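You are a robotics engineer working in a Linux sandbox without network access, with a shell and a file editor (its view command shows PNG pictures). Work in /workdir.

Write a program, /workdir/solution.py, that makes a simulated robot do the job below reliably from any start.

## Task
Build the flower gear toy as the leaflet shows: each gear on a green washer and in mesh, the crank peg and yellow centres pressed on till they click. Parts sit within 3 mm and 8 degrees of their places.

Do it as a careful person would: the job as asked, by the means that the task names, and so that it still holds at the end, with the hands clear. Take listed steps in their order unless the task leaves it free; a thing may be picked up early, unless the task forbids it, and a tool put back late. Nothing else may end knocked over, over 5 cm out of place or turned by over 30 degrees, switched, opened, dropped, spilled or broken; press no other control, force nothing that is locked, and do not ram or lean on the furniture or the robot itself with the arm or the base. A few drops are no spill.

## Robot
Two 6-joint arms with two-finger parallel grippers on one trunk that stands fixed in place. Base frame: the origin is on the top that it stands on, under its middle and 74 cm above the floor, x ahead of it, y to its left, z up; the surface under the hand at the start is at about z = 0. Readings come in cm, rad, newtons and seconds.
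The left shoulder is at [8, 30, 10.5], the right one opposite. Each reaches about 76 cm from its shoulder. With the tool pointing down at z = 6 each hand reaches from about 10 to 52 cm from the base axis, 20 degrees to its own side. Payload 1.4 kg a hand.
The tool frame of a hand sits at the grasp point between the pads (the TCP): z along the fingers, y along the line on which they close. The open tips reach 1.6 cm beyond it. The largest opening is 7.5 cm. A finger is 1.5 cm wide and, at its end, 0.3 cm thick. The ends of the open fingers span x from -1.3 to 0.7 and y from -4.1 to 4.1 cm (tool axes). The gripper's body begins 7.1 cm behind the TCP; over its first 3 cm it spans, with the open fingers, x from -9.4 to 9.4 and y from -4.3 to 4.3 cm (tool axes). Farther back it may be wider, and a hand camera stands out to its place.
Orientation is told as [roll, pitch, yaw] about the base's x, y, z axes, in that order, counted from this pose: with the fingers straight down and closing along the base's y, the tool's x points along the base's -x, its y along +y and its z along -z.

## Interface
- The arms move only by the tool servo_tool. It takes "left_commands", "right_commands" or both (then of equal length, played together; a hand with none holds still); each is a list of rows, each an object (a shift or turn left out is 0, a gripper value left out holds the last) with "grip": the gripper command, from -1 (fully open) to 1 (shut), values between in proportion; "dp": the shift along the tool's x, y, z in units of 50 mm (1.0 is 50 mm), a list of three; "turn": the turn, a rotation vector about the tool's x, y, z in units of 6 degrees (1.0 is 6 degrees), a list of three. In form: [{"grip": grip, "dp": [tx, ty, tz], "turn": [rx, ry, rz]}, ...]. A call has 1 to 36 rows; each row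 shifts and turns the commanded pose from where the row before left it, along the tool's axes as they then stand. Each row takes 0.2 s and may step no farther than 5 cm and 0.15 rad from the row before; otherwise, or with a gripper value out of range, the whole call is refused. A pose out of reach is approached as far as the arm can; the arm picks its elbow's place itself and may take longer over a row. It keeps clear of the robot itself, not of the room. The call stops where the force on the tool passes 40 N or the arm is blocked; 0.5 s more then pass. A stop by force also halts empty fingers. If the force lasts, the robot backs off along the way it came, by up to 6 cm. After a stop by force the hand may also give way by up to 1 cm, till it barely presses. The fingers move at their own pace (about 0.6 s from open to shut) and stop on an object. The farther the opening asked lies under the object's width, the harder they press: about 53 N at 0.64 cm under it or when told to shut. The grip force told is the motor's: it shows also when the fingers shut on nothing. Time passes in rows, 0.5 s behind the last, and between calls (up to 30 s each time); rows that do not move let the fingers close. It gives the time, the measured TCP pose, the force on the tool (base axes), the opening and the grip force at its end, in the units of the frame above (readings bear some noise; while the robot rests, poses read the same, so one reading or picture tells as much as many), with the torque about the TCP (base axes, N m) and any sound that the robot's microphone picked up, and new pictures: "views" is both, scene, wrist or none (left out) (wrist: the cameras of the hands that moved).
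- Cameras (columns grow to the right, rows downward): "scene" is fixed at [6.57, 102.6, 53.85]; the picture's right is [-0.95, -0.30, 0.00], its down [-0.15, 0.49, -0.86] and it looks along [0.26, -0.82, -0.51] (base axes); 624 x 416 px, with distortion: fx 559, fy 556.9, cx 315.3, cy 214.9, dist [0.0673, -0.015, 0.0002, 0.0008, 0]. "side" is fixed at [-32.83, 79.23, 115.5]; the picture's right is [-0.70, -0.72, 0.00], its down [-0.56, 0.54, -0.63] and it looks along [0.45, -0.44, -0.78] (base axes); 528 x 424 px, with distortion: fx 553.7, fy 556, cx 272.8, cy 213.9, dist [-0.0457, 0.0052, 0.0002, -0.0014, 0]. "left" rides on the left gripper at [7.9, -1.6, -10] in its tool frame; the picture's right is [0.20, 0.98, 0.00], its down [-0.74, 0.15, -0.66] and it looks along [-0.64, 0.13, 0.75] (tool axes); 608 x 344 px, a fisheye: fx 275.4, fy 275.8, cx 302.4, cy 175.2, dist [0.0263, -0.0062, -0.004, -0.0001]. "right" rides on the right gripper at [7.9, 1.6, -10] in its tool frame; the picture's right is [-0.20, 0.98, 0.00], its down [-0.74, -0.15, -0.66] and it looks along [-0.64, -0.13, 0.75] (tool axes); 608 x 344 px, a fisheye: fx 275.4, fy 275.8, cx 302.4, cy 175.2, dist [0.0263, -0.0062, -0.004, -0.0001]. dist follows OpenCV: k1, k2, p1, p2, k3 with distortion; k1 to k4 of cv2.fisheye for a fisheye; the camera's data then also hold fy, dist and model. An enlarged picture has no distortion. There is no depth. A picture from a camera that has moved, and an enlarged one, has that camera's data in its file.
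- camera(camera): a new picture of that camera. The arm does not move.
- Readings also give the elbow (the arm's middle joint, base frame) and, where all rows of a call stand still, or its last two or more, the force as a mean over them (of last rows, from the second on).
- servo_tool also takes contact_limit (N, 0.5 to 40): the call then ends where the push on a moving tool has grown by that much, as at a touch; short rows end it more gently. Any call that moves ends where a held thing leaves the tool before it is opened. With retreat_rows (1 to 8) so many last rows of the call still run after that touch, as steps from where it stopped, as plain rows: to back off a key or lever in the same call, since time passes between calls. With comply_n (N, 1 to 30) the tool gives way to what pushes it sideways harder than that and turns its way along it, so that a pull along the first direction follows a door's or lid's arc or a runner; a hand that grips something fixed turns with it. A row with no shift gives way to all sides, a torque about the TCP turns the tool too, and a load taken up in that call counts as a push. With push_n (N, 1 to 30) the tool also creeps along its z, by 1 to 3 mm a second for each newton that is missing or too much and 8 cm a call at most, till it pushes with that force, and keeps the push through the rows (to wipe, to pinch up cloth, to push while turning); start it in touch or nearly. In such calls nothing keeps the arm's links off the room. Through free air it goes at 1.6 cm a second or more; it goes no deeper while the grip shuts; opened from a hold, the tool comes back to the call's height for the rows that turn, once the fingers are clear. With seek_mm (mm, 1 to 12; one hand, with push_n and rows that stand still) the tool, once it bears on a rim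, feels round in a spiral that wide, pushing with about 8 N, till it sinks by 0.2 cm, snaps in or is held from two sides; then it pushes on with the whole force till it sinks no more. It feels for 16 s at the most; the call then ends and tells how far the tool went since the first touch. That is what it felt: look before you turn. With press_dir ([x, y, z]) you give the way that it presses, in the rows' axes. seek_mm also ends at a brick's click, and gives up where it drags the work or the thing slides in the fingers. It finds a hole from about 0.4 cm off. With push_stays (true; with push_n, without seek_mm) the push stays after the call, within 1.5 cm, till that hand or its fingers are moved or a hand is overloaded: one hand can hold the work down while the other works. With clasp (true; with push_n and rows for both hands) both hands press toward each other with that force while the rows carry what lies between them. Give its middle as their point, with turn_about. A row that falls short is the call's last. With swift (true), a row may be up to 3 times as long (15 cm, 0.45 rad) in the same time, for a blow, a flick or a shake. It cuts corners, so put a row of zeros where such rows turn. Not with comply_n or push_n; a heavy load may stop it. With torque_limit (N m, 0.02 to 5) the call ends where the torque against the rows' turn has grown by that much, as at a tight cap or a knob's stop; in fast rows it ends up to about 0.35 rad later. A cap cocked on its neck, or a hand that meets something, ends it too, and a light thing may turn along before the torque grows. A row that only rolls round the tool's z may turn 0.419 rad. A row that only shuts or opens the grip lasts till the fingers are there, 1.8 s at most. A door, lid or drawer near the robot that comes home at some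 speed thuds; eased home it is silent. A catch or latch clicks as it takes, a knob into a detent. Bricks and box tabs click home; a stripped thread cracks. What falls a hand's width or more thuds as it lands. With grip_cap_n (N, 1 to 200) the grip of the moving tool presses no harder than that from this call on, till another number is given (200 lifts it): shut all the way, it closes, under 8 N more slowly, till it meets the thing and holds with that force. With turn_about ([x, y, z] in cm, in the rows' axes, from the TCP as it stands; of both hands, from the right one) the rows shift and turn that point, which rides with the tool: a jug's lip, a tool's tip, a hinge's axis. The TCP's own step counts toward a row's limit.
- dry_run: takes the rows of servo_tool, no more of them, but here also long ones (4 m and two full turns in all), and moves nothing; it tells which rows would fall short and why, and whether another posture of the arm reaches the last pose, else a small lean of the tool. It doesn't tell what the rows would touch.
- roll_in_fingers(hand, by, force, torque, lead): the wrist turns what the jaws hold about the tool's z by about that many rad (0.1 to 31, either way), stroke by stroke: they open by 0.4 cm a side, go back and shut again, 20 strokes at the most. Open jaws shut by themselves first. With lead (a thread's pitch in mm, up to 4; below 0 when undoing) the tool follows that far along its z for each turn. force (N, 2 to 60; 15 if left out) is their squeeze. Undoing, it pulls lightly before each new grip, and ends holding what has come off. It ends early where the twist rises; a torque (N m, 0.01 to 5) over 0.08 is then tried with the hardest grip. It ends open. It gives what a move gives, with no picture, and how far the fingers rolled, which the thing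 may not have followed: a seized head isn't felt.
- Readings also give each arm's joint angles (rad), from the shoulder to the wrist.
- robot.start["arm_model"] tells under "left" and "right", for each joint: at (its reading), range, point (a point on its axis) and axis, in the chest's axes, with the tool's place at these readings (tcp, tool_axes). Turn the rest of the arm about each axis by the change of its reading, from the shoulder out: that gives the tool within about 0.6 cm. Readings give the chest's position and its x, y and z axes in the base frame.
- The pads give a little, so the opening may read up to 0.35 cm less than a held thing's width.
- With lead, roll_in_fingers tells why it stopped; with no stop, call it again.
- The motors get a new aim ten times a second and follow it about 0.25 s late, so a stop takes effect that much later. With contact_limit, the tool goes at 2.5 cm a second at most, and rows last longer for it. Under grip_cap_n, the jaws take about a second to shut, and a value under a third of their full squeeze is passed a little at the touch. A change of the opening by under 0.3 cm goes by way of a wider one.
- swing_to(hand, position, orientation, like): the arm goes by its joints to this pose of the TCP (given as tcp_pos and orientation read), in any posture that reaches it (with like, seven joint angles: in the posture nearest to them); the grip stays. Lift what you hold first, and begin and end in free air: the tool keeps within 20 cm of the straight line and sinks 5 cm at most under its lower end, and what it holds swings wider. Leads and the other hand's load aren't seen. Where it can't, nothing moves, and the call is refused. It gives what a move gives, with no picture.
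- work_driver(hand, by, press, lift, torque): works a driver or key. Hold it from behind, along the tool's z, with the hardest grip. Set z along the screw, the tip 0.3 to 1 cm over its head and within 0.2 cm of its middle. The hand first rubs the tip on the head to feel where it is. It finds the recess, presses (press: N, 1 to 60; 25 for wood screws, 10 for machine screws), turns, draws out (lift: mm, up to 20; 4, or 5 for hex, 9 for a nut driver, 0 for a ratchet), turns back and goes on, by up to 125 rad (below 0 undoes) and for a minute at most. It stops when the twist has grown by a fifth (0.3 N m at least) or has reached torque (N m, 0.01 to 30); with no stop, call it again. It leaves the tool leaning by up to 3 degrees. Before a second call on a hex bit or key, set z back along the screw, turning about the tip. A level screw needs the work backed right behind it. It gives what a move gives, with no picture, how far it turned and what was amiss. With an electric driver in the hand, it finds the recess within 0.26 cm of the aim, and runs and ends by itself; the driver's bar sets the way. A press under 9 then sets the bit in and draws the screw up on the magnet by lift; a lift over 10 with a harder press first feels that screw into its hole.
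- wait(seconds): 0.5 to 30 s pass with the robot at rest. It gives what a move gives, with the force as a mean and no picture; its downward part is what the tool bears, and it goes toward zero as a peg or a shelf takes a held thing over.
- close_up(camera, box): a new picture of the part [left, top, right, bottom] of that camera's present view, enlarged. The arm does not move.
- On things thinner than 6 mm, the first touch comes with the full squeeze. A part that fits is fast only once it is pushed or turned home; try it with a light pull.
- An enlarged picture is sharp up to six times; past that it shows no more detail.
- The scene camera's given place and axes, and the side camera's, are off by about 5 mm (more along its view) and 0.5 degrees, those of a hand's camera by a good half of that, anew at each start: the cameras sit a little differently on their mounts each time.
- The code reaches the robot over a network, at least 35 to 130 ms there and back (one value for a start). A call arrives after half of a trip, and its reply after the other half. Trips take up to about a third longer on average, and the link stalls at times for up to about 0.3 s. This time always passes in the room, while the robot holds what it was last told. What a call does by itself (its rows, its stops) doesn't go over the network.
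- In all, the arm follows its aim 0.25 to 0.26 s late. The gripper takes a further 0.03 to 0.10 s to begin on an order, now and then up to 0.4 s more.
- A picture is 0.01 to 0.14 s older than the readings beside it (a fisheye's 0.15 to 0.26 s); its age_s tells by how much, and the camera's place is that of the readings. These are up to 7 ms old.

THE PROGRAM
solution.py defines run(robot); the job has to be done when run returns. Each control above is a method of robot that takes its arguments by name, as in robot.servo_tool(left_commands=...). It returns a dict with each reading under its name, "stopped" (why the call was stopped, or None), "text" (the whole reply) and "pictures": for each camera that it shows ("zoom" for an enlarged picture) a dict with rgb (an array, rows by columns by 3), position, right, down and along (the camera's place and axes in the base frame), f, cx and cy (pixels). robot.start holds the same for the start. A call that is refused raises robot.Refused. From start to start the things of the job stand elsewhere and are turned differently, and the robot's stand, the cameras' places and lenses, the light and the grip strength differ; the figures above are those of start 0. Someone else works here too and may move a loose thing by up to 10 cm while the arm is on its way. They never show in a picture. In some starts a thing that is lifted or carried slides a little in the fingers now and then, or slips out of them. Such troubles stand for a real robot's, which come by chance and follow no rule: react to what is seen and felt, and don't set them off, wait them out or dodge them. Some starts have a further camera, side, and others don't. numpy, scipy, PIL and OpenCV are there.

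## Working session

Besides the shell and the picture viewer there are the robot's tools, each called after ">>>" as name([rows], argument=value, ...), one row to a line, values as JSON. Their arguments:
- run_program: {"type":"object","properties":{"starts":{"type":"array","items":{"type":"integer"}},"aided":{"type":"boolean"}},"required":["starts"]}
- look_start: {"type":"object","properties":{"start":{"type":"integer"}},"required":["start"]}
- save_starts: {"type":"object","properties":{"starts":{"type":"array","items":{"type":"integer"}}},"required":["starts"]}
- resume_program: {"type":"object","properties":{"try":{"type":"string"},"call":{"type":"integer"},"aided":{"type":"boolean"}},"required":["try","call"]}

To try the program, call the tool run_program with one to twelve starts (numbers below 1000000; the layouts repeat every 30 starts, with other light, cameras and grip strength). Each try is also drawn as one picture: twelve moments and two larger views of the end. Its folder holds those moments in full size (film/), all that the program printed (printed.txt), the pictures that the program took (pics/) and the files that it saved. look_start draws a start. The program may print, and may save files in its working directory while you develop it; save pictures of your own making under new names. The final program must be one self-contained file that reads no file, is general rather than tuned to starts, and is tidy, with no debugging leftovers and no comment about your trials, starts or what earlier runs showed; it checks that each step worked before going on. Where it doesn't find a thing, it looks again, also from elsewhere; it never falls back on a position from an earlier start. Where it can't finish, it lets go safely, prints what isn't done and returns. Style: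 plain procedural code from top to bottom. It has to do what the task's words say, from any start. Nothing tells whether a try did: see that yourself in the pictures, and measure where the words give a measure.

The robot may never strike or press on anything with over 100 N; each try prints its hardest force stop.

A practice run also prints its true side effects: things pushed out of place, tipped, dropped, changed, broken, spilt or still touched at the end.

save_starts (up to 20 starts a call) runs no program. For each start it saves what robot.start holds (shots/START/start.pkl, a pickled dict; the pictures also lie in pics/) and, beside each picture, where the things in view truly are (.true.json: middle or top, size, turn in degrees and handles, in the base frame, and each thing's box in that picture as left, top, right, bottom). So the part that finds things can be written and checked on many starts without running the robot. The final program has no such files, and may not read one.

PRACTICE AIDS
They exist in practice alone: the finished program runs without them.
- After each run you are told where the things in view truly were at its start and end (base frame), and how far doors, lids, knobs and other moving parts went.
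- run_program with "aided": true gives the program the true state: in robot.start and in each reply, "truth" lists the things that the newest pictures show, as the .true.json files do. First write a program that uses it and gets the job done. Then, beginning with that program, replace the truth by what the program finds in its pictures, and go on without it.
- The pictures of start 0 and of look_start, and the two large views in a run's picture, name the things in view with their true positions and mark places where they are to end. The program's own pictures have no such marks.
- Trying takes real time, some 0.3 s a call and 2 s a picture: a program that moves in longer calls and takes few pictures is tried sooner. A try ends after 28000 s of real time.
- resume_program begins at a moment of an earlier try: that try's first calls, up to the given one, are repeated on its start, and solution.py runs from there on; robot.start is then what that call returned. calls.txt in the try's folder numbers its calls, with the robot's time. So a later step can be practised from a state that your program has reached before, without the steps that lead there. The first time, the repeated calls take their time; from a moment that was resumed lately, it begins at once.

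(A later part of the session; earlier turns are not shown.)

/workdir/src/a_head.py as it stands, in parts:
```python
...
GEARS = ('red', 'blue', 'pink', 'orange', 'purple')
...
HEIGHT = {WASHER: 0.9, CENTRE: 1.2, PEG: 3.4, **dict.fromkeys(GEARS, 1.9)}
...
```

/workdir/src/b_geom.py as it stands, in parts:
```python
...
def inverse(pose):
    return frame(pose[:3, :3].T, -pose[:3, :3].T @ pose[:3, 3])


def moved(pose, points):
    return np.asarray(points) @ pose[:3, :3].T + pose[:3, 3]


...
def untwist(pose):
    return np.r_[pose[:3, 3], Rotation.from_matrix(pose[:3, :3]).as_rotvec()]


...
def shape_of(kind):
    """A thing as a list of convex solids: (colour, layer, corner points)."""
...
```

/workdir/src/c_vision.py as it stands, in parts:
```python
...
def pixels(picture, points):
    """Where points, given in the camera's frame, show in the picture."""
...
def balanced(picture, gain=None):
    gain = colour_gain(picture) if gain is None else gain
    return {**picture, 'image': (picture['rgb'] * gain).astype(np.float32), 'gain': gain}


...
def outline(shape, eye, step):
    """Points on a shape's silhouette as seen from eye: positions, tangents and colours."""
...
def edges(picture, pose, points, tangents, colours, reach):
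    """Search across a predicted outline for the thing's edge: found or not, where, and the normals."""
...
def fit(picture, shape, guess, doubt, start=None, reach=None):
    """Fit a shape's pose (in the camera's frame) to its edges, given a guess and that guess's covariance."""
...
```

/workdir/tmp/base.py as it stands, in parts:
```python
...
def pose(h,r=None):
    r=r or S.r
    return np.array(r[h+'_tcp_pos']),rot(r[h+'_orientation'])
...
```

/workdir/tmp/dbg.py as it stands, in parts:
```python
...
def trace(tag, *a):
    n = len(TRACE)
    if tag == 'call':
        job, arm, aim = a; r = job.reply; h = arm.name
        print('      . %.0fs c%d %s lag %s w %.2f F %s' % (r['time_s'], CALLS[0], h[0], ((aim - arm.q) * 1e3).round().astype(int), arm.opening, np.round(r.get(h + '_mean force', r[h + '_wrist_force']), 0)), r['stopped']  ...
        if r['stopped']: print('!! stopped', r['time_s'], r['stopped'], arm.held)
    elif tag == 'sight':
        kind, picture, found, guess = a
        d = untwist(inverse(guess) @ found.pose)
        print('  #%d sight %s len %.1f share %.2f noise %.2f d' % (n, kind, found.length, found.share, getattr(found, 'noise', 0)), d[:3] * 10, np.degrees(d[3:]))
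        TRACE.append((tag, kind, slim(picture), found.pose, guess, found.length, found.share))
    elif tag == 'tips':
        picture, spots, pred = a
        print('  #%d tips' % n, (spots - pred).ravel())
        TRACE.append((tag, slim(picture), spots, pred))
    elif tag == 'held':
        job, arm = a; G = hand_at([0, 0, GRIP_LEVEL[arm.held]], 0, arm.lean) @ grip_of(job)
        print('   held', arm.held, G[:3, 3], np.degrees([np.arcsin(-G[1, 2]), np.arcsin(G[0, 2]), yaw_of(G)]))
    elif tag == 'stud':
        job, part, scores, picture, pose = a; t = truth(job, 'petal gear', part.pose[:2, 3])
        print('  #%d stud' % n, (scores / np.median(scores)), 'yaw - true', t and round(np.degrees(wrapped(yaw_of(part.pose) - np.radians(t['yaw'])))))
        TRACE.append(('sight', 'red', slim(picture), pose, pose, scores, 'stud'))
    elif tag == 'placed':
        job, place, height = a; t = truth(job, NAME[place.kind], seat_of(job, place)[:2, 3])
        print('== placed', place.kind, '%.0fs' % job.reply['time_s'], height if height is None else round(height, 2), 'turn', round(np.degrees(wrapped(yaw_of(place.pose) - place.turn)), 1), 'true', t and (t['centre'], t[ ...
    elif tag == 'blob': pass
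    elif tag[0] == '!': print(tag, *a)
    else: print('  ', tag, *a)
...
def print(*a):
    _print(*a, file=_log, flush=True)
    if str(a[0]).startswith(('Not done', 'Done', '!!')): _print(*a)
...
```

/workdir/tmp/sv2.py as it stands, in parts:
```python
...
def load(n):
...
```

View /workdir/tmp/a.png

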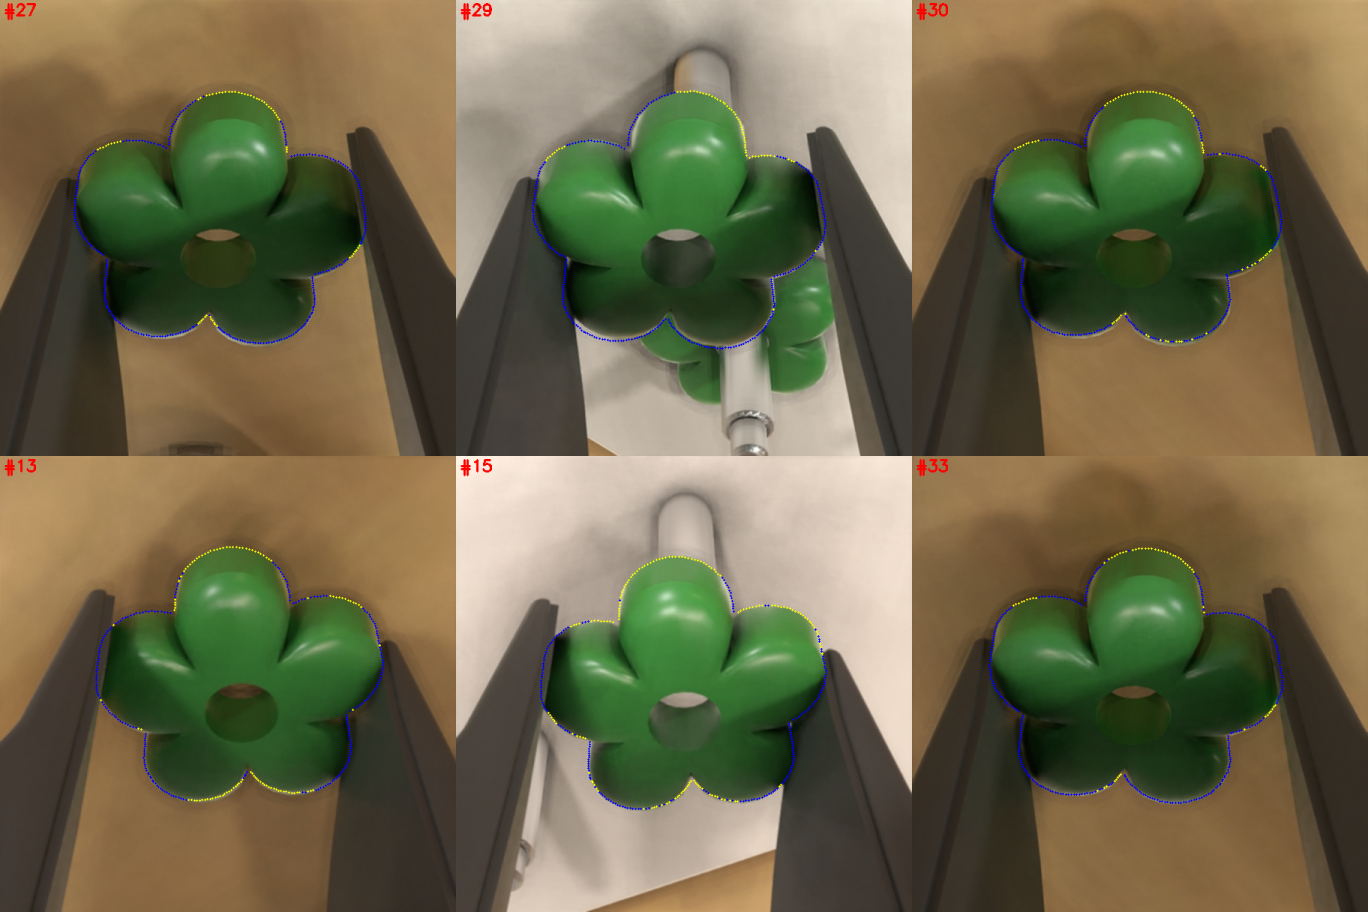

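```bash
cd /workdir && for s in 3 9 0; do echo "--- $s"; awk '/plan teal/{t=1} /placed teal/{t=0} !t' runs/022_start$s/log.txt | grep -E "^(==|!)|sunk|down |wiggled|press|over False|touch" | sed 's/   */ /g' | cut -c1-62 | tr '\n' '|' | sed 's/== placed/\n==/g' | cut -c1-700; done
```

```text
--- 3
 touch 0.16 0.5 0.1| sunk [-0.05 0.05 2.51] pin 3.44| down -0.35 [-0.05 0.03 -0.01]|
== green 98s -0.04 turn 0.5 true ([31.4, 10.5, 2.8], 0,| touch 0.07 0.5 0.06| touch 0.05 0.5 0.06| sunk [0.08 0.15 2.79] pin 3.44| down 1.6894431732371071 [0.04 0.13 1.75]| down -0.35 [0.04 0.12 0.01]|
== green 138s -0.06 turn 7.5 true ([34.0, 6.2, 2.8], 0,| touch 0.17 0.5 0.07| over False [ 0.06 -0.23 -0.22]| touch 0.17 0.5 0.09| touch 0.2 0.5 0.06| over False [ 0.05 -0.34 -0.11]| touch 0.18 0.5 0.09| touch 0.15 0.5 0.06| sunk [-0.12 0.06 2.49] pin 3.44| down -0.35 [-0.17 0.07 -0.05]|
== green 238s -0.1 turn -0.1 true ([31.1, 2.8, 2.8], 0,| touch -0.09 0.5 0.06| sunk [-0.04 -0.05 2.34] pin 3.44| down -0.35 [-0.05 -0.03 0. ]|
== green 268s -0.08 turn 0.3 true ([33.7, -0.9, 2.8], 0| touch 0.06 0.5 0.05| sunk [-0.11 0.02 2.57] pin 3.44| down 1.4739343656490211 [-0.11 0.02 1.76]| down -0.35 [-0.12 0.02 -0. ]|
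== green 307s -0.08 turn 1.0 true ([31.2, -5.3, 2.8], 0| touch 0.11 0.5 0.05| sunk [ 0.15 -0.11 1.95] pin 2.54| down 0.8508172842017561 [ 0.17 -0.12 1.89]| wiggled 0.08 [0.07 0.01 1.18]| down -0.35 [ 0.13 0.02 -0.03]|
== purple 352s -0.05 turn -0.8 true ([31.2, -5.4, 4.2],| touch 0.13 0.5 0.05| sunk [0.06 0.11 1.95] pin 2.54| down 0.8479536219108694 [0.06 0.12 1.88]| wiggled 0.08 [0. 0.02 1.13]| down -0.35 [ 0.01 0.06 -0.01]|
== pink 398s -0.04 turn -0.6 true ([31.1, 2.7, 4.2], 0,| touch 0.11 0.5 0.05| sunk [ 0.04 -0.14 1.91] pin 2.54| down 0.8120225540606616 [ 0.02 -0.14 1.84]| wiggled 0.08 [0.01 0.04 1.08]| down -0.35 [ 0.08 0.01 -0.02]|
== red 442s -0.01 turn 0.6 true ([31.4, 10.6, 4.2], 0, | touch 0.06 0.5 0.06| sunk [ 0.07 -0.13 1.99] pin 2.54| down 0.891896410033858 [ 0.07 -0.13 1.91]| wiggled 0.08 [0. 0.01 1.13]| down -0.35 [ 0.04 -0.01 -0.01]|
== orange 485s -0.07 turn -3.0 true ([33.8, -1.0, 4.2],| touch 0.07 0.5 0.04| sunk [ 0.05 -0.14 1.95] pin 2.54| down 0.8508920444926926 [ 0.04 -0.14 1.88]| wiggled 0.08 [0.06 0.02 1.33]| down -0.35 [ 0.06 0.01 -0.03]|
== blue 528s 0.0 turn -2.0 true ([34.0, 6.3, 4.2], 0, -|
== teal 936s -0.1 turn -3.2 true None| touch 0.05 0.5 0.04| sunk [-0.03 -0. 0.07] pin 0.6399999999999997|
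== yellow 971s 0.02 turn -1.2 true ([31.4, 10.6, 5.8], | touch 0.15 0.5 0.08| touch 0.12 0.5 0.07| over False [ 0.02 -0.11 -0. ]| touch 0.03 0.5 0.09| touch 0.06 0.5 0.05| sunk [-0.07 0.03 0.1 ] pin 0.6399999999999997|
== yellow 1040s -0.05 turn 0.5 true ([34.1, 6.3, 5.8], | touch 0.26 0.5 0.05| over False [ 0.05 -0.29 -0.26]| touch 0.15 0.5 0.09| touch 0.06 0.5 0.05| sunk [-0.03 0.06 0.09] pin 0.6399999999999997|
== yellow 1122s -0.01 turn -2.8 true ([31.2, 2.7, 5.8],| touch -0.01 0.5 0.04| sunk [-0.03 0.18 0.54] pin 0.6399999999999997| sunk [0.03 0.22 0.55] pin 0.6399999999999997| sunk [0.1 0.06 0.56] pin 0.6399999999999997| sunk [-0.08 -0.03 0.01] pin 0.6399999999999997|
== yellow 1192s -0.04 turn 1.5 true ([33.8, -1.0, 5.8],| touch -0.21 0.5 0.06| over False [0.13 0.09 0.15]| touch 0.18 0.5 0.08| touch 0.13 0.5 0.05| over False [0.21 0. 0.19]| touch 0.13 0.5 0.08| touch 0.06 0.5 0.05| sunk [-0.08 -0.04 0.08] pin 0.6399999999999997|
== yellow 1300s -0.03 turn 2.8 true ([31.2, -5.4, 5.8],|
--- 9
 touch 0.26 0.5 0.12| sunk [-0.09 0.08 2.41] pin 3.44| down -0.35 [-0.09 0.06 0.04]|
== green 96s -0.17 turn 0.3 true ([31.4, 14.1, 2.8], 0,| touch 0.19 0.5 0.06| sunk [0.07 0.01 2.84] pin 3.44| down 1.735805913586475 [-0.07 0.06 1.78]| down -0.35 [-0.02 0.03 -0. ]|
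== green 130s -0.05 turn 0.9 true ([34.2, 9.7, 2.8], 0,| touch 0.08 0.5 0.1| sunk [-0.1 -0.05 2.43] pin 3.44| down -0.35 [-0.16 0.05 0.07]|
== green 172s -0.09 turn 0.2 true ([31.3, 6.2, 2.8], 0,| touch 0.16 0.5 0.06| sunk [-0.13 0.03 2.81] pin 3.44| down 1.70762728059991 [-0.12 -0.04 1.63]| down -0.35 [-0.12 -0.02 0.04]|
== green 210s -0.09 turn -0.6 true ([34.0, 2.5, 2.8], 0| touch 0.16 0.5 0.06| sunk [-0.06 0.02 2.29] pin 3.44| down -0.35 [-0.09 0.01 0.01]|
== green 243s -0.12 turn 0.3 true ([31.4, -2.0, 2.8], 0| touch -0.01 0.5 0.06| sunk [-0.04 0. 2.04] pin 2.54| down 0.9411788705546811 [-0.05 -0.02 2.01]| wiggled 0.08 [0.04 0.02 1.42]| down -0.35 [ 0.06 -0.02 0.01]|
== purple 288s -0.04 turn 0.7 true ([31.5, -2.0, 4.2], | touch -0.06 0.5 0.07| sunk [-0.11 -0.08 2.02] pin 2.54| down 0.9199067653896313 [-0.13 -0.06 1.99]| wiggled 0.08 [-0.02 0.07 1.27]| down -0.35 [-0.13 0.07 -0.01]|
== pink 338s -0.08 turn 0.9 true ([31.4, 6.1, 4.2], 0, | touch 0.15 0.5 0.05| sunk [-0.11 -0.06 1.94] pin 2.54| down 0.8449079994539068 [-0.12 -0.07 1.85]| wiggled 0.08 [-0.11 -0.05 1.91]| down 0.8139317096328678 [-0.11 -0.08 1.87]| wiggled 0.14 [-0. 0.05 1.08]| down -0.35 [-0.06 -0. -0.02]|
== red 393s -0.02 turn 2.0 true ([31.5, 14.0, 4.2], 0, | touch 0.2 0.5 0.05| sunk [0.08 0.07 1.48] pin 2.54| down -0.35 [ 0.06 0.08 -0.01]|
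== orange 432s -0.08 turn 0.5 true ([34.1, 2.4, 4.2], 0| touch 0.27 0.5 0.04| touch 0.24 0.5 0.04| touch 0.18 0.5 0.04| sunk [0.05 0.02 1.59] pin 2.54| down -0.35 [ 0.05 0.01 -0.01]|
== blue 469s 0.03 turn 0.0 true ([34.2, 9.7, 4.2], 0, 1|
--- 0
 touch 0.15 0.5 0.08| sunk [-0.08 0.03 2.42] pin 3.44| down -0.35 [-0.04 0.03 0.11]|
== green 99s -0.18 turn -0.2 true ([41.1, 32.1, 2.8], 0| touch 0.07 0.5 0.11| sunk [-0.1 0.05 2.34] pin 3.44| down -0.35 [-0.12 0.05 0.06]|
== green 137s -0.13 turn 0.1 true ([43.5, 27.9, 2.8], 0| touch 0.21 0.5 0.08| sunk [-0.12 0.07 2.21] pin 3.44| down -0.35 [-0.07 0.08 0.04]|
== green 168s None turn 0.0 true ([40.4, 24.4, 2.8], 0,| touch 0.19 0.5 0.1| touch 0.12 0.5 0.13| touch 0.22 0.5 0.07| sunk [-0.03 0.07 2.54] pin 3.44| down 1.4437680995941573 [-0.04 0.09 1.49]| down -0.35 [-0.04 0.08 0. ]|
== green 250s -0.08 turn -0.0 true ([43.0, 20.6, 2.8], | touch 0.24 0.5 0.06| sunk [-0.04 0.06 2.41] pin 3.44| down -0.35 [-0.01 0.03 -0.03]|
== green 313s -0.05 turn -0.1 true ([40.3, 16.2, 2.8], | touch 0.18 0.5 0.05| sunk [-0.01 0.05 1.19] pin 2.54| down -0.35 [ 0.08 0.03 -0.01]|
== purple 347s 0.01 turn 0.1 true ([40.3, 16.2, 4.2], 0| touch 0.06 0.5 0.06| sunk [-0.04 0.04 1.49] pin 2.54| down -0.35 [-0.03 0.06 -0. ]|
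== pink 383s -0.03 turn 1.4 true ([40.5, 24.3, 4.2], 0,| touch 0.01 0.5 0.07| sunk [-0.11 0.07 1.92] pin 2.54| down 0.8231310456232745 [-0.09 0.08 1.85]| wiggled 0.08 [0.02 0.03 0.94]| down -0.35 [ 0.03 0.06 -0.03]|
== red 425s -0.04 turn -0.4 true ([41.0, 32.2, 4.2], 0,| touch 0.07 0.5 0.05| sunk [-0.01 0.03 1.26] pin 2.54| down -0.35 [ 0.02 0.06 -0.05]|
== orange 460s 0.03 turn 0.7 true ([43.0, 20.5, 4.2], 0| touch 0.17 0.5 0.05| sunk [0.11 0.1 1.89] pin 2.54| down 0.7905841328397041 [0.11 0.12 1.85]| wiggled 0.08 [0.01 0.08 1. ]| down -0.35 [ 0.01 0.09 -0.1 ]|
== blue 503s -0.0 turn -1.9 true ([43.5, 27.7, 4.2], 0,|
```

```bash
cd /workdir && for s in 3 9 0; do echo "--- $s"; grep -E "tips" runs/022_start$s/log.txt | head -6 | tr '\n' ' '; echo; awk '/plan /{arm=$0; sub(/.*\] /,"",arm); arm=substr(arm,1,1)} /located .* held/{h=1;sc=$4;next} h&&/sight/{print arm,sc,$0} {h=0}' runs/022_start$s/log.txt | grep -v -E "teal|green" | sed 's/  */ /g; s/sight //' | cut -c1-100 | awk 'NR%2==1' | head -24; done
```

```text
--- 3
  #0 tips [13.45  4.63  0.28  2.67]   #1 tips [ 1.73 -1.27  0.35 -0.72]   #2 tips [15.08 19.35  6.49 19.31]   #3 tips [-0.65 -0.68  0.05 -1.52] 
l 0.64 #61 purple len 13.0 share 0.38 noise 0.90 d [ 0.14 0.29 -0.74] [0.3 0.35 0.2 ]
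l 0.64 #67 pink len 11.9 share 0.42 noise 0.89 d [-0.8 0.17 -0.43] [0.01 0.78 0.7 ]
l 0.67 #75 red len 17.7 share 0.51 noise 0.87 d [ 0.67 0.39 -1.05] [-0.19 0.54 -0.18]
l 0.7 #82 orange len 13.7 share 0.64 noise 0.97 d [-0.13 0.31 -0.26] [-0.09 0.37 0.25]
l 0.58 #86 orange len 6.7 share 0.31 noise 1.23 d [ 0.45 -0.02 -0.64] [-0.17 -0.23 0.08]
l 0.67 #93 blue len 8.3 share 0.38 noise 1.07 d [-0.01 0.81 -0.31] [ 0.74 0.42 -0.82]
l 0.46 #207 yellow len 1.7 share 0.21 noise 0.29 d [ 0.16 -0.17 -1.19] [ 0.15 1.36 -0.54]
l 0.5 #213 yellow len 2.9 share 0.33 noise 0.28 d [ 0.14 0.05 -1.45] [-0.85 0.76 -0.32]
l 0.42 #216 yellow len 1.4 share 0.16 noise 0.20 d [ 0.48 -0.19 -0.26] [-0.94 -0.84 -2.03]
l 0.56 #221 yellow len 2.5 share 0.32 noise 0.27 d [ 0.13 -0.71 -1.26] [ 1.15 0.51 -0.29]
r 0.54 #229 yellow len 1.4 share 0.17 noise 0.20 d [ 0.53 -0.23 -0.85] [0.37 0.28 1.87]
l 0.47 #234 yellow len 3.0 share 0.38 noise 0.32 d [ 0.28 -0.59 -1.32] [ 1.45 -0.31 0.69]
r 0.58 #241 yellow len 4.0 share 0.49 noise 0.37 d [ 1.19 -0.07 -1.43] [ 0.76 0.18 -0.8 ]
r 0.53 #245 yellow len 2.0 share 0.24 noise 0.24 d [ 0.88 -0.13 -1.57] [0.01 1. 0.42]
r 0.54 #249 yellow len 1.8 share 0.22 noise 0.23 d [ 1.23 -0.13 -1.78] [ 0.25 0.3 -0.53]
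r 0.47 #255 yellow len 1.1 share 0.13 noise 0.46 d [ 0.9 -0.36 -1.55] [-0.39 1.54 0.37]
r 0.42 #260 yellow len 2.4 share 0.30 noise 0.28 d [ 0.03 0.49 -1.16] [-0.45 0.98 1.81]
r 0.45 #263 yellow len 1.6 share 0.20 noise 0.20 d [ 0.16 0.72 -1.12] [-1.32 -0.68 -0.1 ]
l 0.53 #268 yellow len 2.1 share 0.26 noise 0.20 d [ 0.15 -0.89 -1.42] [ 1.11 0.23 -0.63]
--- 9
  #0 tips [-45.1   14.53 -52.6   16.23]   #1 tips [ -6.37  23.29 -11.69  21.37]   #2 tips [-1.01 -1.46  0.37 -1.2 ]   #7 tips [ 0.17 -0.78 -1.5   0.46] 
l 0.63 #46 purple len 13.7 share 0.40 noise 0.82 d [ 0.28 0.41 -0.74] [0.25 0.6 1.12]
r 0.64 #53 pink len 12.1 share 0.44 noise 1.29 d [ 0.02 -0.1 -0.51] [-0.07 0.31 0.02]
l 0.7 #61 red len 19.9 share 0.58 noise 0.86 d [ 0.19 -0.38 -1.12] [ 0.67 -0.97 2.59]
l 0.72 #68 orange len 14.4 share 0.67 noise 1.08 d [-0.8 0.57 -0.14] [-0.24 0.32 0.65]
l 0.57 #72 orange len 6.8 share 0.31 noise 0.89 d [-0.03 -0.02 0.04] [0.05 0.3 0.18]
l 0.66 #79 blue len 8.5 share 0.40 noise 1.29 d [0.03 0.21 0.25] [ 0.34 -0.12 0.16]
--- 0
  #0 tips [31.94  5.75 23.41  5.01]   #1 tips [10.89  4.42  4.81  5.3 ]   #2 tips [-0.17 -0.76  1.1  -0.21]   #10 tips [-0.02 -0.29  1.15  0.73] 
l 0.68 #53 purple len 14.1 share 0.41 noise 0.83 d [-0.31 0.06 -0.32] [ 0.67 0.12 -1.2 ]
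l 0.63 #60 pink len 11.3 share 0.41 noise 1.03 d [-0.32 0.18 0.07] [-0.16 0.61 -0.33]
l 0.7 #68 red len 21.0 share 0.61 noise 1.05 d [-0.32 0.2 -0.46] [-0.25 0.86 1.28]
l 0.7 #75 orange len 14.6 share 0.68 noise 1.20 d [-0.14 0.33 0.23] [0.14 0.48 1.16]
l 0.71 #81 blue len 9.7 share 0.45 noise 0.95 d [-1.31 -0.35 0.6 ] [-0.08 0.67 0.83]
```

```bash
cd /workdir && awk '/placed green 137/{c=1} /placed green 313/{c=0} c' runs/022_start0/log.txt | grep -v "^      \. " | grep -v -E "sight board|^   board|   go " | cut -c1-130; grep -h -E "heard|left the|slip" runs/022_*/log.txt | sed 's/.*F \[[^]]*\]//' | sort | uniq -c
```

```text
== placed green 137s -0.13 turn 0.1 true ([43.5, 27.9, 2.8], 0, 51.0)
   plan green [32.77 -5.2 ] left 1.5 lean 0 yaw -1 None
   plan green [32.65 -5.24] left 1.1 lean 0 yaw -1 None
   located green loose 0.89 [ 0.   -0.06  0.  ]
  #26 sight green len 11.1 share 0.89 noise 0.23 d [-0.28 -0.29 -0.25] [ 0.01 -0.04  0.54]
   touch 0.21 0.5 0.08
   astride [-0.16 -0.05  0.12]
   located green held 0.61 [0.   0.24 0.  ]
  #27 sight green len 4.6 share 0.36 noise 0.50 d [-0.72  1.2  -1.37] [0.51 0.23 0.08]
   held green [-0.07 -0.09 -0.02] [-0.1   0.19 89.9 ]
   mount green 1.1 20
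   located green held 0.54 [0.   0.   0.06]
  #29 sight green len 3.1 share 0.24 noise 0.27 d [ 0.37 -0.52 -0.7 ] [ 0.32 -1.46  0.94]
   held green [-0.06 -0.07 -0.02] [ 0.59  0.33 90.79]
   over True [ 0.04 -0.01  0.16]
   sunk [-0.12  0.07  2.21] pin 3.44
   down -0.35 [-0.07  0.08  0.04]
   located green mounted 0.74 [0.06 0.06 0.  ]
  #31 sight green len 2.1 share 0.17 noise 0.33 d [ 0.46  0.17 -0.55] [ 0.37  0.71 -0.55]
== placed green 168s None turn 0.0 true ([40.4, 24.4, 2.8], 0, 172.0)
   plan green [40.49 -7.3 ] right 3.5 lean 0 yaw -6 [36.  0.  0.]
   plan green [40.42 -7.52] right 3.1 lean 0 yaw -6 [36.  0.  0.]
   located green loose 0.87 [-0.06  0.18  0.05]
  #33 sight green len 11.5 share 0.91 noise 0.29 d [-0.12  1.83 -1.06] [0.05 0.05 3.08]
   touch 0.19 0.5 0.1
   astride [ 0.16 -0.05  0.1 ]
   located green held 0.64 [-0.12 -0.12  0.  ]
  #34 sight green len 3.8 share 0.30 noise 0.62 d [ 0.23 -1.14 -1.82] [0.5  1.07 0.73]
   held green [-0.23 -0.08 -0.01] [ 0.11  0.42 18.59]
   located green held 0.57 [-0.06 -0.12 -0.05]
  #35 sight green len 3.1 share 0.24 noise 0.48 d [ 0.58 -0.57 -1.5 ] [-0.2   2.07 -0.45]
   held green [-0.25 -0.09 -0.02] [-0.32  1.32 18.16]
   touch 0.12 0.5 0.13
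   plan green [36.15 -0.  ] left 1.5 lean 0 yaw -18 None
   plan green [36.39 -0.1 ] left 1.1 lean 0 yaw 18 None
   located green loose 0.86 [0.06 0.06 0.  ]
  #36 sight green len 10.9 share 0.85 noise 0.31 d [ 0.72  0.26 -0.81] [ 0.1  -0.01  0.7 ]
   touch 0.22 0.5 0.07
   astride [0.09 0.07 0.15]
   located green held 0.63 [0.   0.12 0.  ]
  #37 sight green len 5.3 share 0.41 noise 0.36 d [-0.75  0.78 -0.99] [ 0.95  0.31 -0.38]
   held green [-0.22 -0.09 -0.01] [-0.13  0.42 89.24]
   mount green 1.1 0
   located green held 0.62 [0.   0.   0.06]
  #39 sight green len 4.1 share 0.32 noise 0.48 d [ 0.19 -0.81 -0.93] [-0.54 -0.2   0.27]
   held green [-0.21 -0.08 -0.02] [-0.04  0.15 89.52]
   over True [ 0.18  0.   -0.24]
   aligned [-0.03  0.02 -0.15]
   sunk [-0.03  0.07  2.54] pin 3.44
   down 1.4437680995941573 [-0.04  0.09  1.49]
   down -0.35 [-0.04  0.08  0.  ]
   located green mounted 0.74 [-0.    0.06  0.  ]
  #41 sight green len 3.0 share 0.24 noise 0.51 d [ 0.43  0.13 -0.81] [ 0.81  0.35 -0.03]
   mounted green [ 0.03  0.01 -0.08] [ 0.45  0.21 -0.04]
== placed green 250s -0.08 turn -0.0 true ([43.0, 20.6, 2.8], 0, 75.0)
   plan green [ 30.68 -12.14] left 2.1 lean 10 yaw -12 None
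   search green [18. 42.  0.]
   search green [ 4. 28.  0.]
   search green [32. 42.  0.]
   search green [46. 56.  0.]
   search green [ 4. 42.  0.]
   search green [32. 56.  0.]
   search green [32. 14.  0.]
   plan green [32.54 -2.51] left 1.1 lean 0 yaw 6 None
   plan green [32.44 -2.57] left 1.1 lean 0 yaw -3 None
   located green loose 0.9 [-0.06  0.   -0.06]
  #46 sight green len 11.0 share 0.88 noise 0.24 d [-0.82  0.09 -0.09] [ 0.02 -0.01 -1.24]
   touch 0.24 0.5 0.06
   astride [ 0.   -0.1   0.17]
   located green held 0.66 [0.06 0.24 0.  ]
  #47 sight green len 5.9 share 0.46 noise 0.63 d [ 0.7   1.22 -0.78] [0.59 0.21 0.3 ]
   held green [-0.12  0.11 -0.01] [ 0.07  0.23 54.25]
   mount green 1.1 20
   located green held 0.64 [-0.    0.06  0.  ]
  #49 sight green len 5.9 share 0.45 noise 0.64 d [ 0.54 -0.38 -0.87] [ 0.33 -0.39  0.19]
   held green [-0.12  0.12 -0.01] [ 0.31  0.23 54.42]
   over True [ 0.05 -0.03 -0.  ]
   sunk [-0.04  0.06  2.41] pin 3.44
   down -0.35 [-0.01  0.03 -0.03]
   located green mounted 0.78 [0. 0. 0.]
  #51 sight green len 6.4 share 0.51 noise 0.46 d [ 0.4   0.13 -0.9 ] [-0.07  0.64 -0.07]
   mounted green [ 0.02  0.02 -0.05] [-0.05  0.37 -0.07]
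      6   {'heard': 'snap'}
```

```bash
cd /workdir && grep -E "^(==|!)|plan|search" runs/022_start9/log.txt | awk '/teal/{c=1} c' | cut -c1-120 | head -24;  grep -E "^(==|!)|plan|search" runs/022_start9/log.txt | tail -5; grep -E "^(==|!)|plan|search" runs/022_start0/log.txt | awk '/teal/{c=1} c' | cut -c1-120 | head -12; grep -c "over False" runs/022_*/log.txt; grep -c "sunk" runs/022_*/log.txt
```

```text
   plan teal [16.44  3.93] left 0.4 lean 0 yaw 0 None
   plan teal [16.51  3.74] left 0.0 lean 0 yaw 0 None
   plan teal [21.08 -0.04] left 0.8 lean 0 yaw -67 None
   plan teal [21.    0.02] left 0.0 lean 0 yaw 0 None
   plan teal [21.1  -0.07] left 0.8 lean 0 yaw -68 None
   plan teal [21.07  0.  ] left 0.0 lean 0 yaw 0 None
   plan teal [21.09 -0.04] left 0.8 lean 0 yaw -69 None
   plan teal [21.09  0.06] left 0.0 lean 0 yaw 0 None
   plan teal [21.1 -0.1] left 0.8 lean 0 yaw -69 None
   plan teal [21.08 -0.04] left 0.0 lean 0 yaw 0 None
   plan teal [21.11 -0.11] left 0.9 lean 0 yaw 70 None
   plan teal [21.15 -0.08] left 0.0 lean 0 yaw 0 None
   plan teal [20.98 -0.15] left 0.9 lean 0 yaw -71 None
   plan teal [20.97 -0.12] left 0.0 lean 0 yaw 0 None
   plan teal [21.   -0.02] left 0.9 lean 0 yaw -70 None
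   plan teal [21.02 -0.02] left 0.0 lean 0 yaw 0 None
   plan teal [21.14 -0.21] left 0.9 lean 0 yaw 71 None
   plan teal [21.19 -0.12] left 0.0 lean 0 yaw 0 None
   plan teal [21.22 -0.16] left 0.8 lean 0 yaw -69 None
   plan teal [21.08 -0.06] left 0.0 lean 0 yaw 0 None
   plan teal [21.1  -0.31] left 0.9 lean 0 yaw 70 None
   plan teal [21.15 -0.23] left 0.0 lean 0 yaw 0 None
   plan teal [21.  0.] left 0.8 lean 0 yaw 68 None
   plan teal [21.02  0.04] left 0.0 lean 0 yaw 0 None
   plan teal [21.1  -0.26] left 0.0 lean 0 yaw 0 None
   plan teal [21.02 -0.19] left 0.9 lean 0 yaw -71 None
   plan teal [21.05 -0.1 ] left 0.0 lean 0 yaw 0 None
   plan teal [21.16  0.03] left 0.8 lean 0 yaw 69 None
   plan teal [21.29  0.11] left 0.0 lean 0 yaw 0 None
   plan teal [31.15 25.73] left 0.4 lean 0 yaw 0 None
   plan teal [31.03 25.74] left 0.0 lean 0 yaw 0 None
   plan teal [36.06 -0.03] left 0.5 lean 0 yaw 19 None
   plan teal [36.18 -0.13] left 0.0 lean 0 yaw 0 None
   plan teal [36.19 -0.09] left 0.7 lean 0 yaw 49 None
   plan teal [36.31 -0.01] left 0.0 lean 0 yaw 0 None
   plan teal [36.05  0.02] left 0.7 lean 0 yaw 53 None
   plan teal [36.15  0.  ] left 0.0 lean 0 yaw 0 None
   plan teal [36.18 -0.2 ] left 0.7 lean 0 yaw 52 None
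   plan teal [36.32 -0.24] left 0.0 lean 0 yaw 0 None
   plan teal [36.12 -0.15] left 0.7 lean 0 yaw 51 None
   plan teal [36.18 -0.21] left 0.0 lean 0 yaw 0 None
runs/022_start0/log.txt:3
runs/022_start24/log.txt:0
runs/022_start3/log.txt:7
runs/022_start9/log.txt:0
runs/022_start0/log.txt:151
runs/022_start24/log.txt:0
runs/022_start3/log.txt:46
runs/022_start9/log.txt:170
```

```bash
cd /workdir && cat > tmp/t.py <<'E'
from tr import *
import tr,collections
np.set_printoptions(precision=2,suppress=True,linewidth=200)
def small(pic,pose,scale):
    k=min(1,scale/(pic['f']/np.linalg.norm(pose[:3,3])))
    n=int(pic['rgb'].shape[1]*k);k=n/pic['rgb'].shape[1]
    rgb=cv2.resize(pic['rgb'].astype(np.float32),(n,n),interpolation=cv2.INTER_AREA)
    return {**pic,'rgb':rgb,'f':pic['f']*k,'cx':(pic['cx']+.5)*k-.5,'cy':(pic['cy']+.5)*k-.5}
import re
def items():
  for s in (3,9,0):
    T=pickle.load(open(f'/workdir/runs/022_start{s}/trace.pkl','rb'))
    what={};last=None
    for l in open(f'/workdir/runs/022_start{s}/log.txt'):
        m=re.match(r'\s*located \w+ (\w+)',l)
        if m: last=m[1]
        m=re.match(r'\s*#(\d+) sight',l)
        if m: what[int(m[1])]=last
    cnt=collections.Counter()
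    for n,t in enumerate(T):
        if t[0]=='sight' and t[1]!='board' and t[2].get('model')!='fisheye' and n in what:
            cnt[t[1],what[n]]+=1
            if cnt[t[1],what[n]]<=30 and (t[1] not in('teal','red') or cnt[t[1],what[n]]<=6): yield s,n,what[n],t
if __name__=='__main__':
  I=list(items());shapes={k:shape_of(k) for k in HEIGHT}
  for scale in (200,45,32,24):
    R=collections.defaultdict(list)
    for s,n,w,t in I:
        pic=balanced(small(t[2],t[3],scale),t[2]['gain']);kind=t[1]
        D=np.diag([.15,.15,.1,.02,.02,.05])**2
        f=fit(pic,shapes[kind],t[4],D,t[3],0.2)
        d=untwist(inverse(t[3])@f.pose);ray=inverse(t[4])[:3,3];ray/=np.linalg.norm(ray)
        R['gear' if kind in GEARS else kind,w].append([f.share,getattr(f,'noise',0),10*np.linalg.norm(d[:3]-ray*(ray@d[:3])),10*untwist(inverse(t[4])@f.pose)[:3]@ray])
    print(scale)
    for k,v in sorted(R.items()): v=np.array(v);print('  ',k,len(v),'share min %.2f mean %.2f'%(v[:,0].min(),v[:,0].mean()),'noise %.2f'%v[:,1].mean(),'moved %.2f max %.2f'%(v[:,2].mean(),v[:,2].max()),'ray %.2f'%v[:,3].mean())
E
cd tmp && python3 t.py
```

```text
200
   ('gear', 'held') 33 share min 0.30 mean 0.45 noise 1.02 moved 0.01 max 0.17 ray -0.27
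   ('gear', 'loose') 3 share min 0.52 mean 0.60 noise 0.79 moved 0.01 max 0.01 ray 1.01
   ('gear', 'mounted') 30 share min 0.31 mean 0.39 noise 1.01 moved 0.07 max 0.30 ray -1.12
   ('green', 'held') 38 share min 0.14 mean 0.29 noise 0.50 moved 0.04 max 0.25 ray -1.50
   ('green', 'mounted') 15 share min 0.17 mean 0.45 noise 0.55 moved 0.01 max 0.04 ray -1.05
   ('teal', 'held') 18 share min 0.11 mean 0.15 noise 0.39 moved 0.05 max 0.19 ray -0.64
   ('teal', 'mounted') 1 share min 0.30 mean 0.30 noise 1.12 moved 3.04 max 3.04 ray -1.36
   ('yellow', 'held') 25 share min 0.10 mean 0.28 noise 0.27 moved 0.05 max 0.29 ray -1.69
   ('yellow', 'mounted') 5 share min 0.40 mean 0.51 noise 0.25 moved 0.06 max 0.27 ray -0.43
45
   ('gear', 'held') 33 share min 0.34 mean 0.49 noise 0.64 moved 0.02 max 0.22 ray -0.24
   ('gear', 'loose') 3 share min 0.55 mean 0.62 noise 0.60 moved 0.01 max 0.01 ray 1.00
   ('gear', 'mounted') 30 share min 0.32 mean 0.41 noise 0.78 moved 0.08 max 0.29 ray -0.96
   ('green', 'held') 38 share min 0.19 mean 0.46 noise 0.33 moved 0.17 max 0.41 ray -1.49
   ('green', 'mounted') 15 share min 0.30 mean 0.55 noise 0.31 moved 0.04 max 0.13 ray -1.12
   ('teal', 'held') 18 share min 0.17 mean 0.25 noise 0.22 moved 0.15 max 0.64 ray -0.77
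   ('teal', 'mounted') 1 share min 0.37 mean 0.37 noise 0.92 moved 3.18 max 3.18 ray -1.39
   ('yellow', 'held') 25 share min 0.17 mean 0.32 noise 0.25 moved 0.11 max 0.56 ray -1.40
   ('yellow', 'mounted') 5 share min 0.60 mean 0.72 noise 0.20 moved 0.08 max 0.22 ray -0.52
32
   ('gear', 'held') 33 share min 0.38 mean 0.53 noise 0.47 moved 0.03 max 0.21 ray -0.29
   ('gear', 'loose') 3 share min 0.58 mean 0.66 noise 0.46 moved 0.02 max 0.04 ray 0.88
   ('gear', 'mounted') 30 share min 0.32 mean 0.43 noise 0.59 moved 0.09 max 0.34 ray -0.79
   ('green', 'held') 38 share min 0.25 mean 0.50 noise 0.25 moved 0.20 max 0.43 ray -1.51
   ('green', 'mounted') 15 share min 0.39 mean 0.59 noise 0.27 moved 0.05 max 0.12 ray -1.18
   ('teal', 'held') 18 share min 0.21 mean 0.28 noise 0.20 moved 0.14 max 0.64 ray -0.78
   ('teal', 'mounted') 1 share min 0.36 mean 0.36 noise 0.75 moved 2.93 max 2.93 ray -0.94
   ('yellow', 'held') 25 share min 0.17 mean 0.33 noise 0.21 moved 0.09 max 0.24 ray -1.31
   ('yellow', 'mounted') 5 share min 0.68 mean 0.77 noise 0.20 moved 0.08 max 0.18 ray -0.60
24
   ('gear', 'held') 33 share min 0.42 mean 0.57 noise 0.35 moved 0.03 max 0.19 ray -0.37
   ('gear', 'loose') 3 share min 0.66 mean 0.73 noise 0.36 moved 0.04 max 0.06 ray 0.71
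   ('gear', 'mounted') 30 share min 0.38 mean 0.48 noise 0.41 moved 0.13 max 0.47 ray -0.71
   ('green', 'held') 38 share min 0.33 mean 0.56 noise 0.23 moved 0.21 max 0.45 ray -1.48
   ('green', 'mounted') 15 share min 0.50 mean 0.67 noise 0.25 moved 0.05 max 0.11 ray -1.27
   ('teal', 'held') 18 share min 0.25 mean 0.33 noise 0.20 moved 0.16 max 0.68 ray -0.70
   ('teal', 'mounted') 1 share min 0.37 mean 0.37 noise 0.93 moved 2.80 max 2.80 ray -0.37
   ('yellow', 'held') 25 share min 0.17 mean 0.35 noise 0.22 moved 0.09 max 0.26 ray -1.16
   ('yellow', 'mounted') 5 share min 0.71 mean 0.80 noise 0.20 moved 0.08 max 0.17 ray -0.68
```

```bash
cd /workdir/tmp && cp t.py ev.py && cat > t.py <<'E'
from ev import *
I=[i for i in items() if i[3][1] in sys.argv[1].split(',') and i[2]==sys.argv[2]];shapes={k:shape_of(k) for k in HEIGHT}
out=[]
for s,n,w,t in I:
    pic=balanced(small(t[2],t[3],28),t[2]['gain']);kind=t[1]
    f=fit(pic,shapes[kind],t[4],np.diag([.15,.15,.1,.02,.02,.05])**2,t[3],0.2)
    P,D,C=outline(shapes[kind],inverse(f.pose)[:3,3],0.05);ok,e,_=edges(pic,f.pose,P,D,C,3)
    im=t[2]['rgb'][:,:,::-1].copy()
    for u,o in zip(pixels(t[2],moved(f.pose,P)),ok): cv2.circle(im,tuple(np.round(u).astype(int)),2,(0,0,255) if o else (255,0,0),-1)
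    cv2.putText(im,'%d #%d %.2f'%(s,n,f.share),(5,30),0,1,(0,0,255),2)
    out.append((f.share,cv2.resize(im,(380,380),interpolation=cv2.INTER_AREA)))
out.sort(key=lambda o:o[0]);ims=[o[1] for o in out[:6]+out[-2:]]
cv2.imwrite('a.png',np.vstack([np.hstack(ims[:4]),np.hstack(ims[4:])]))
E
python3 t.py yellow held
```

```text
(no output)
```

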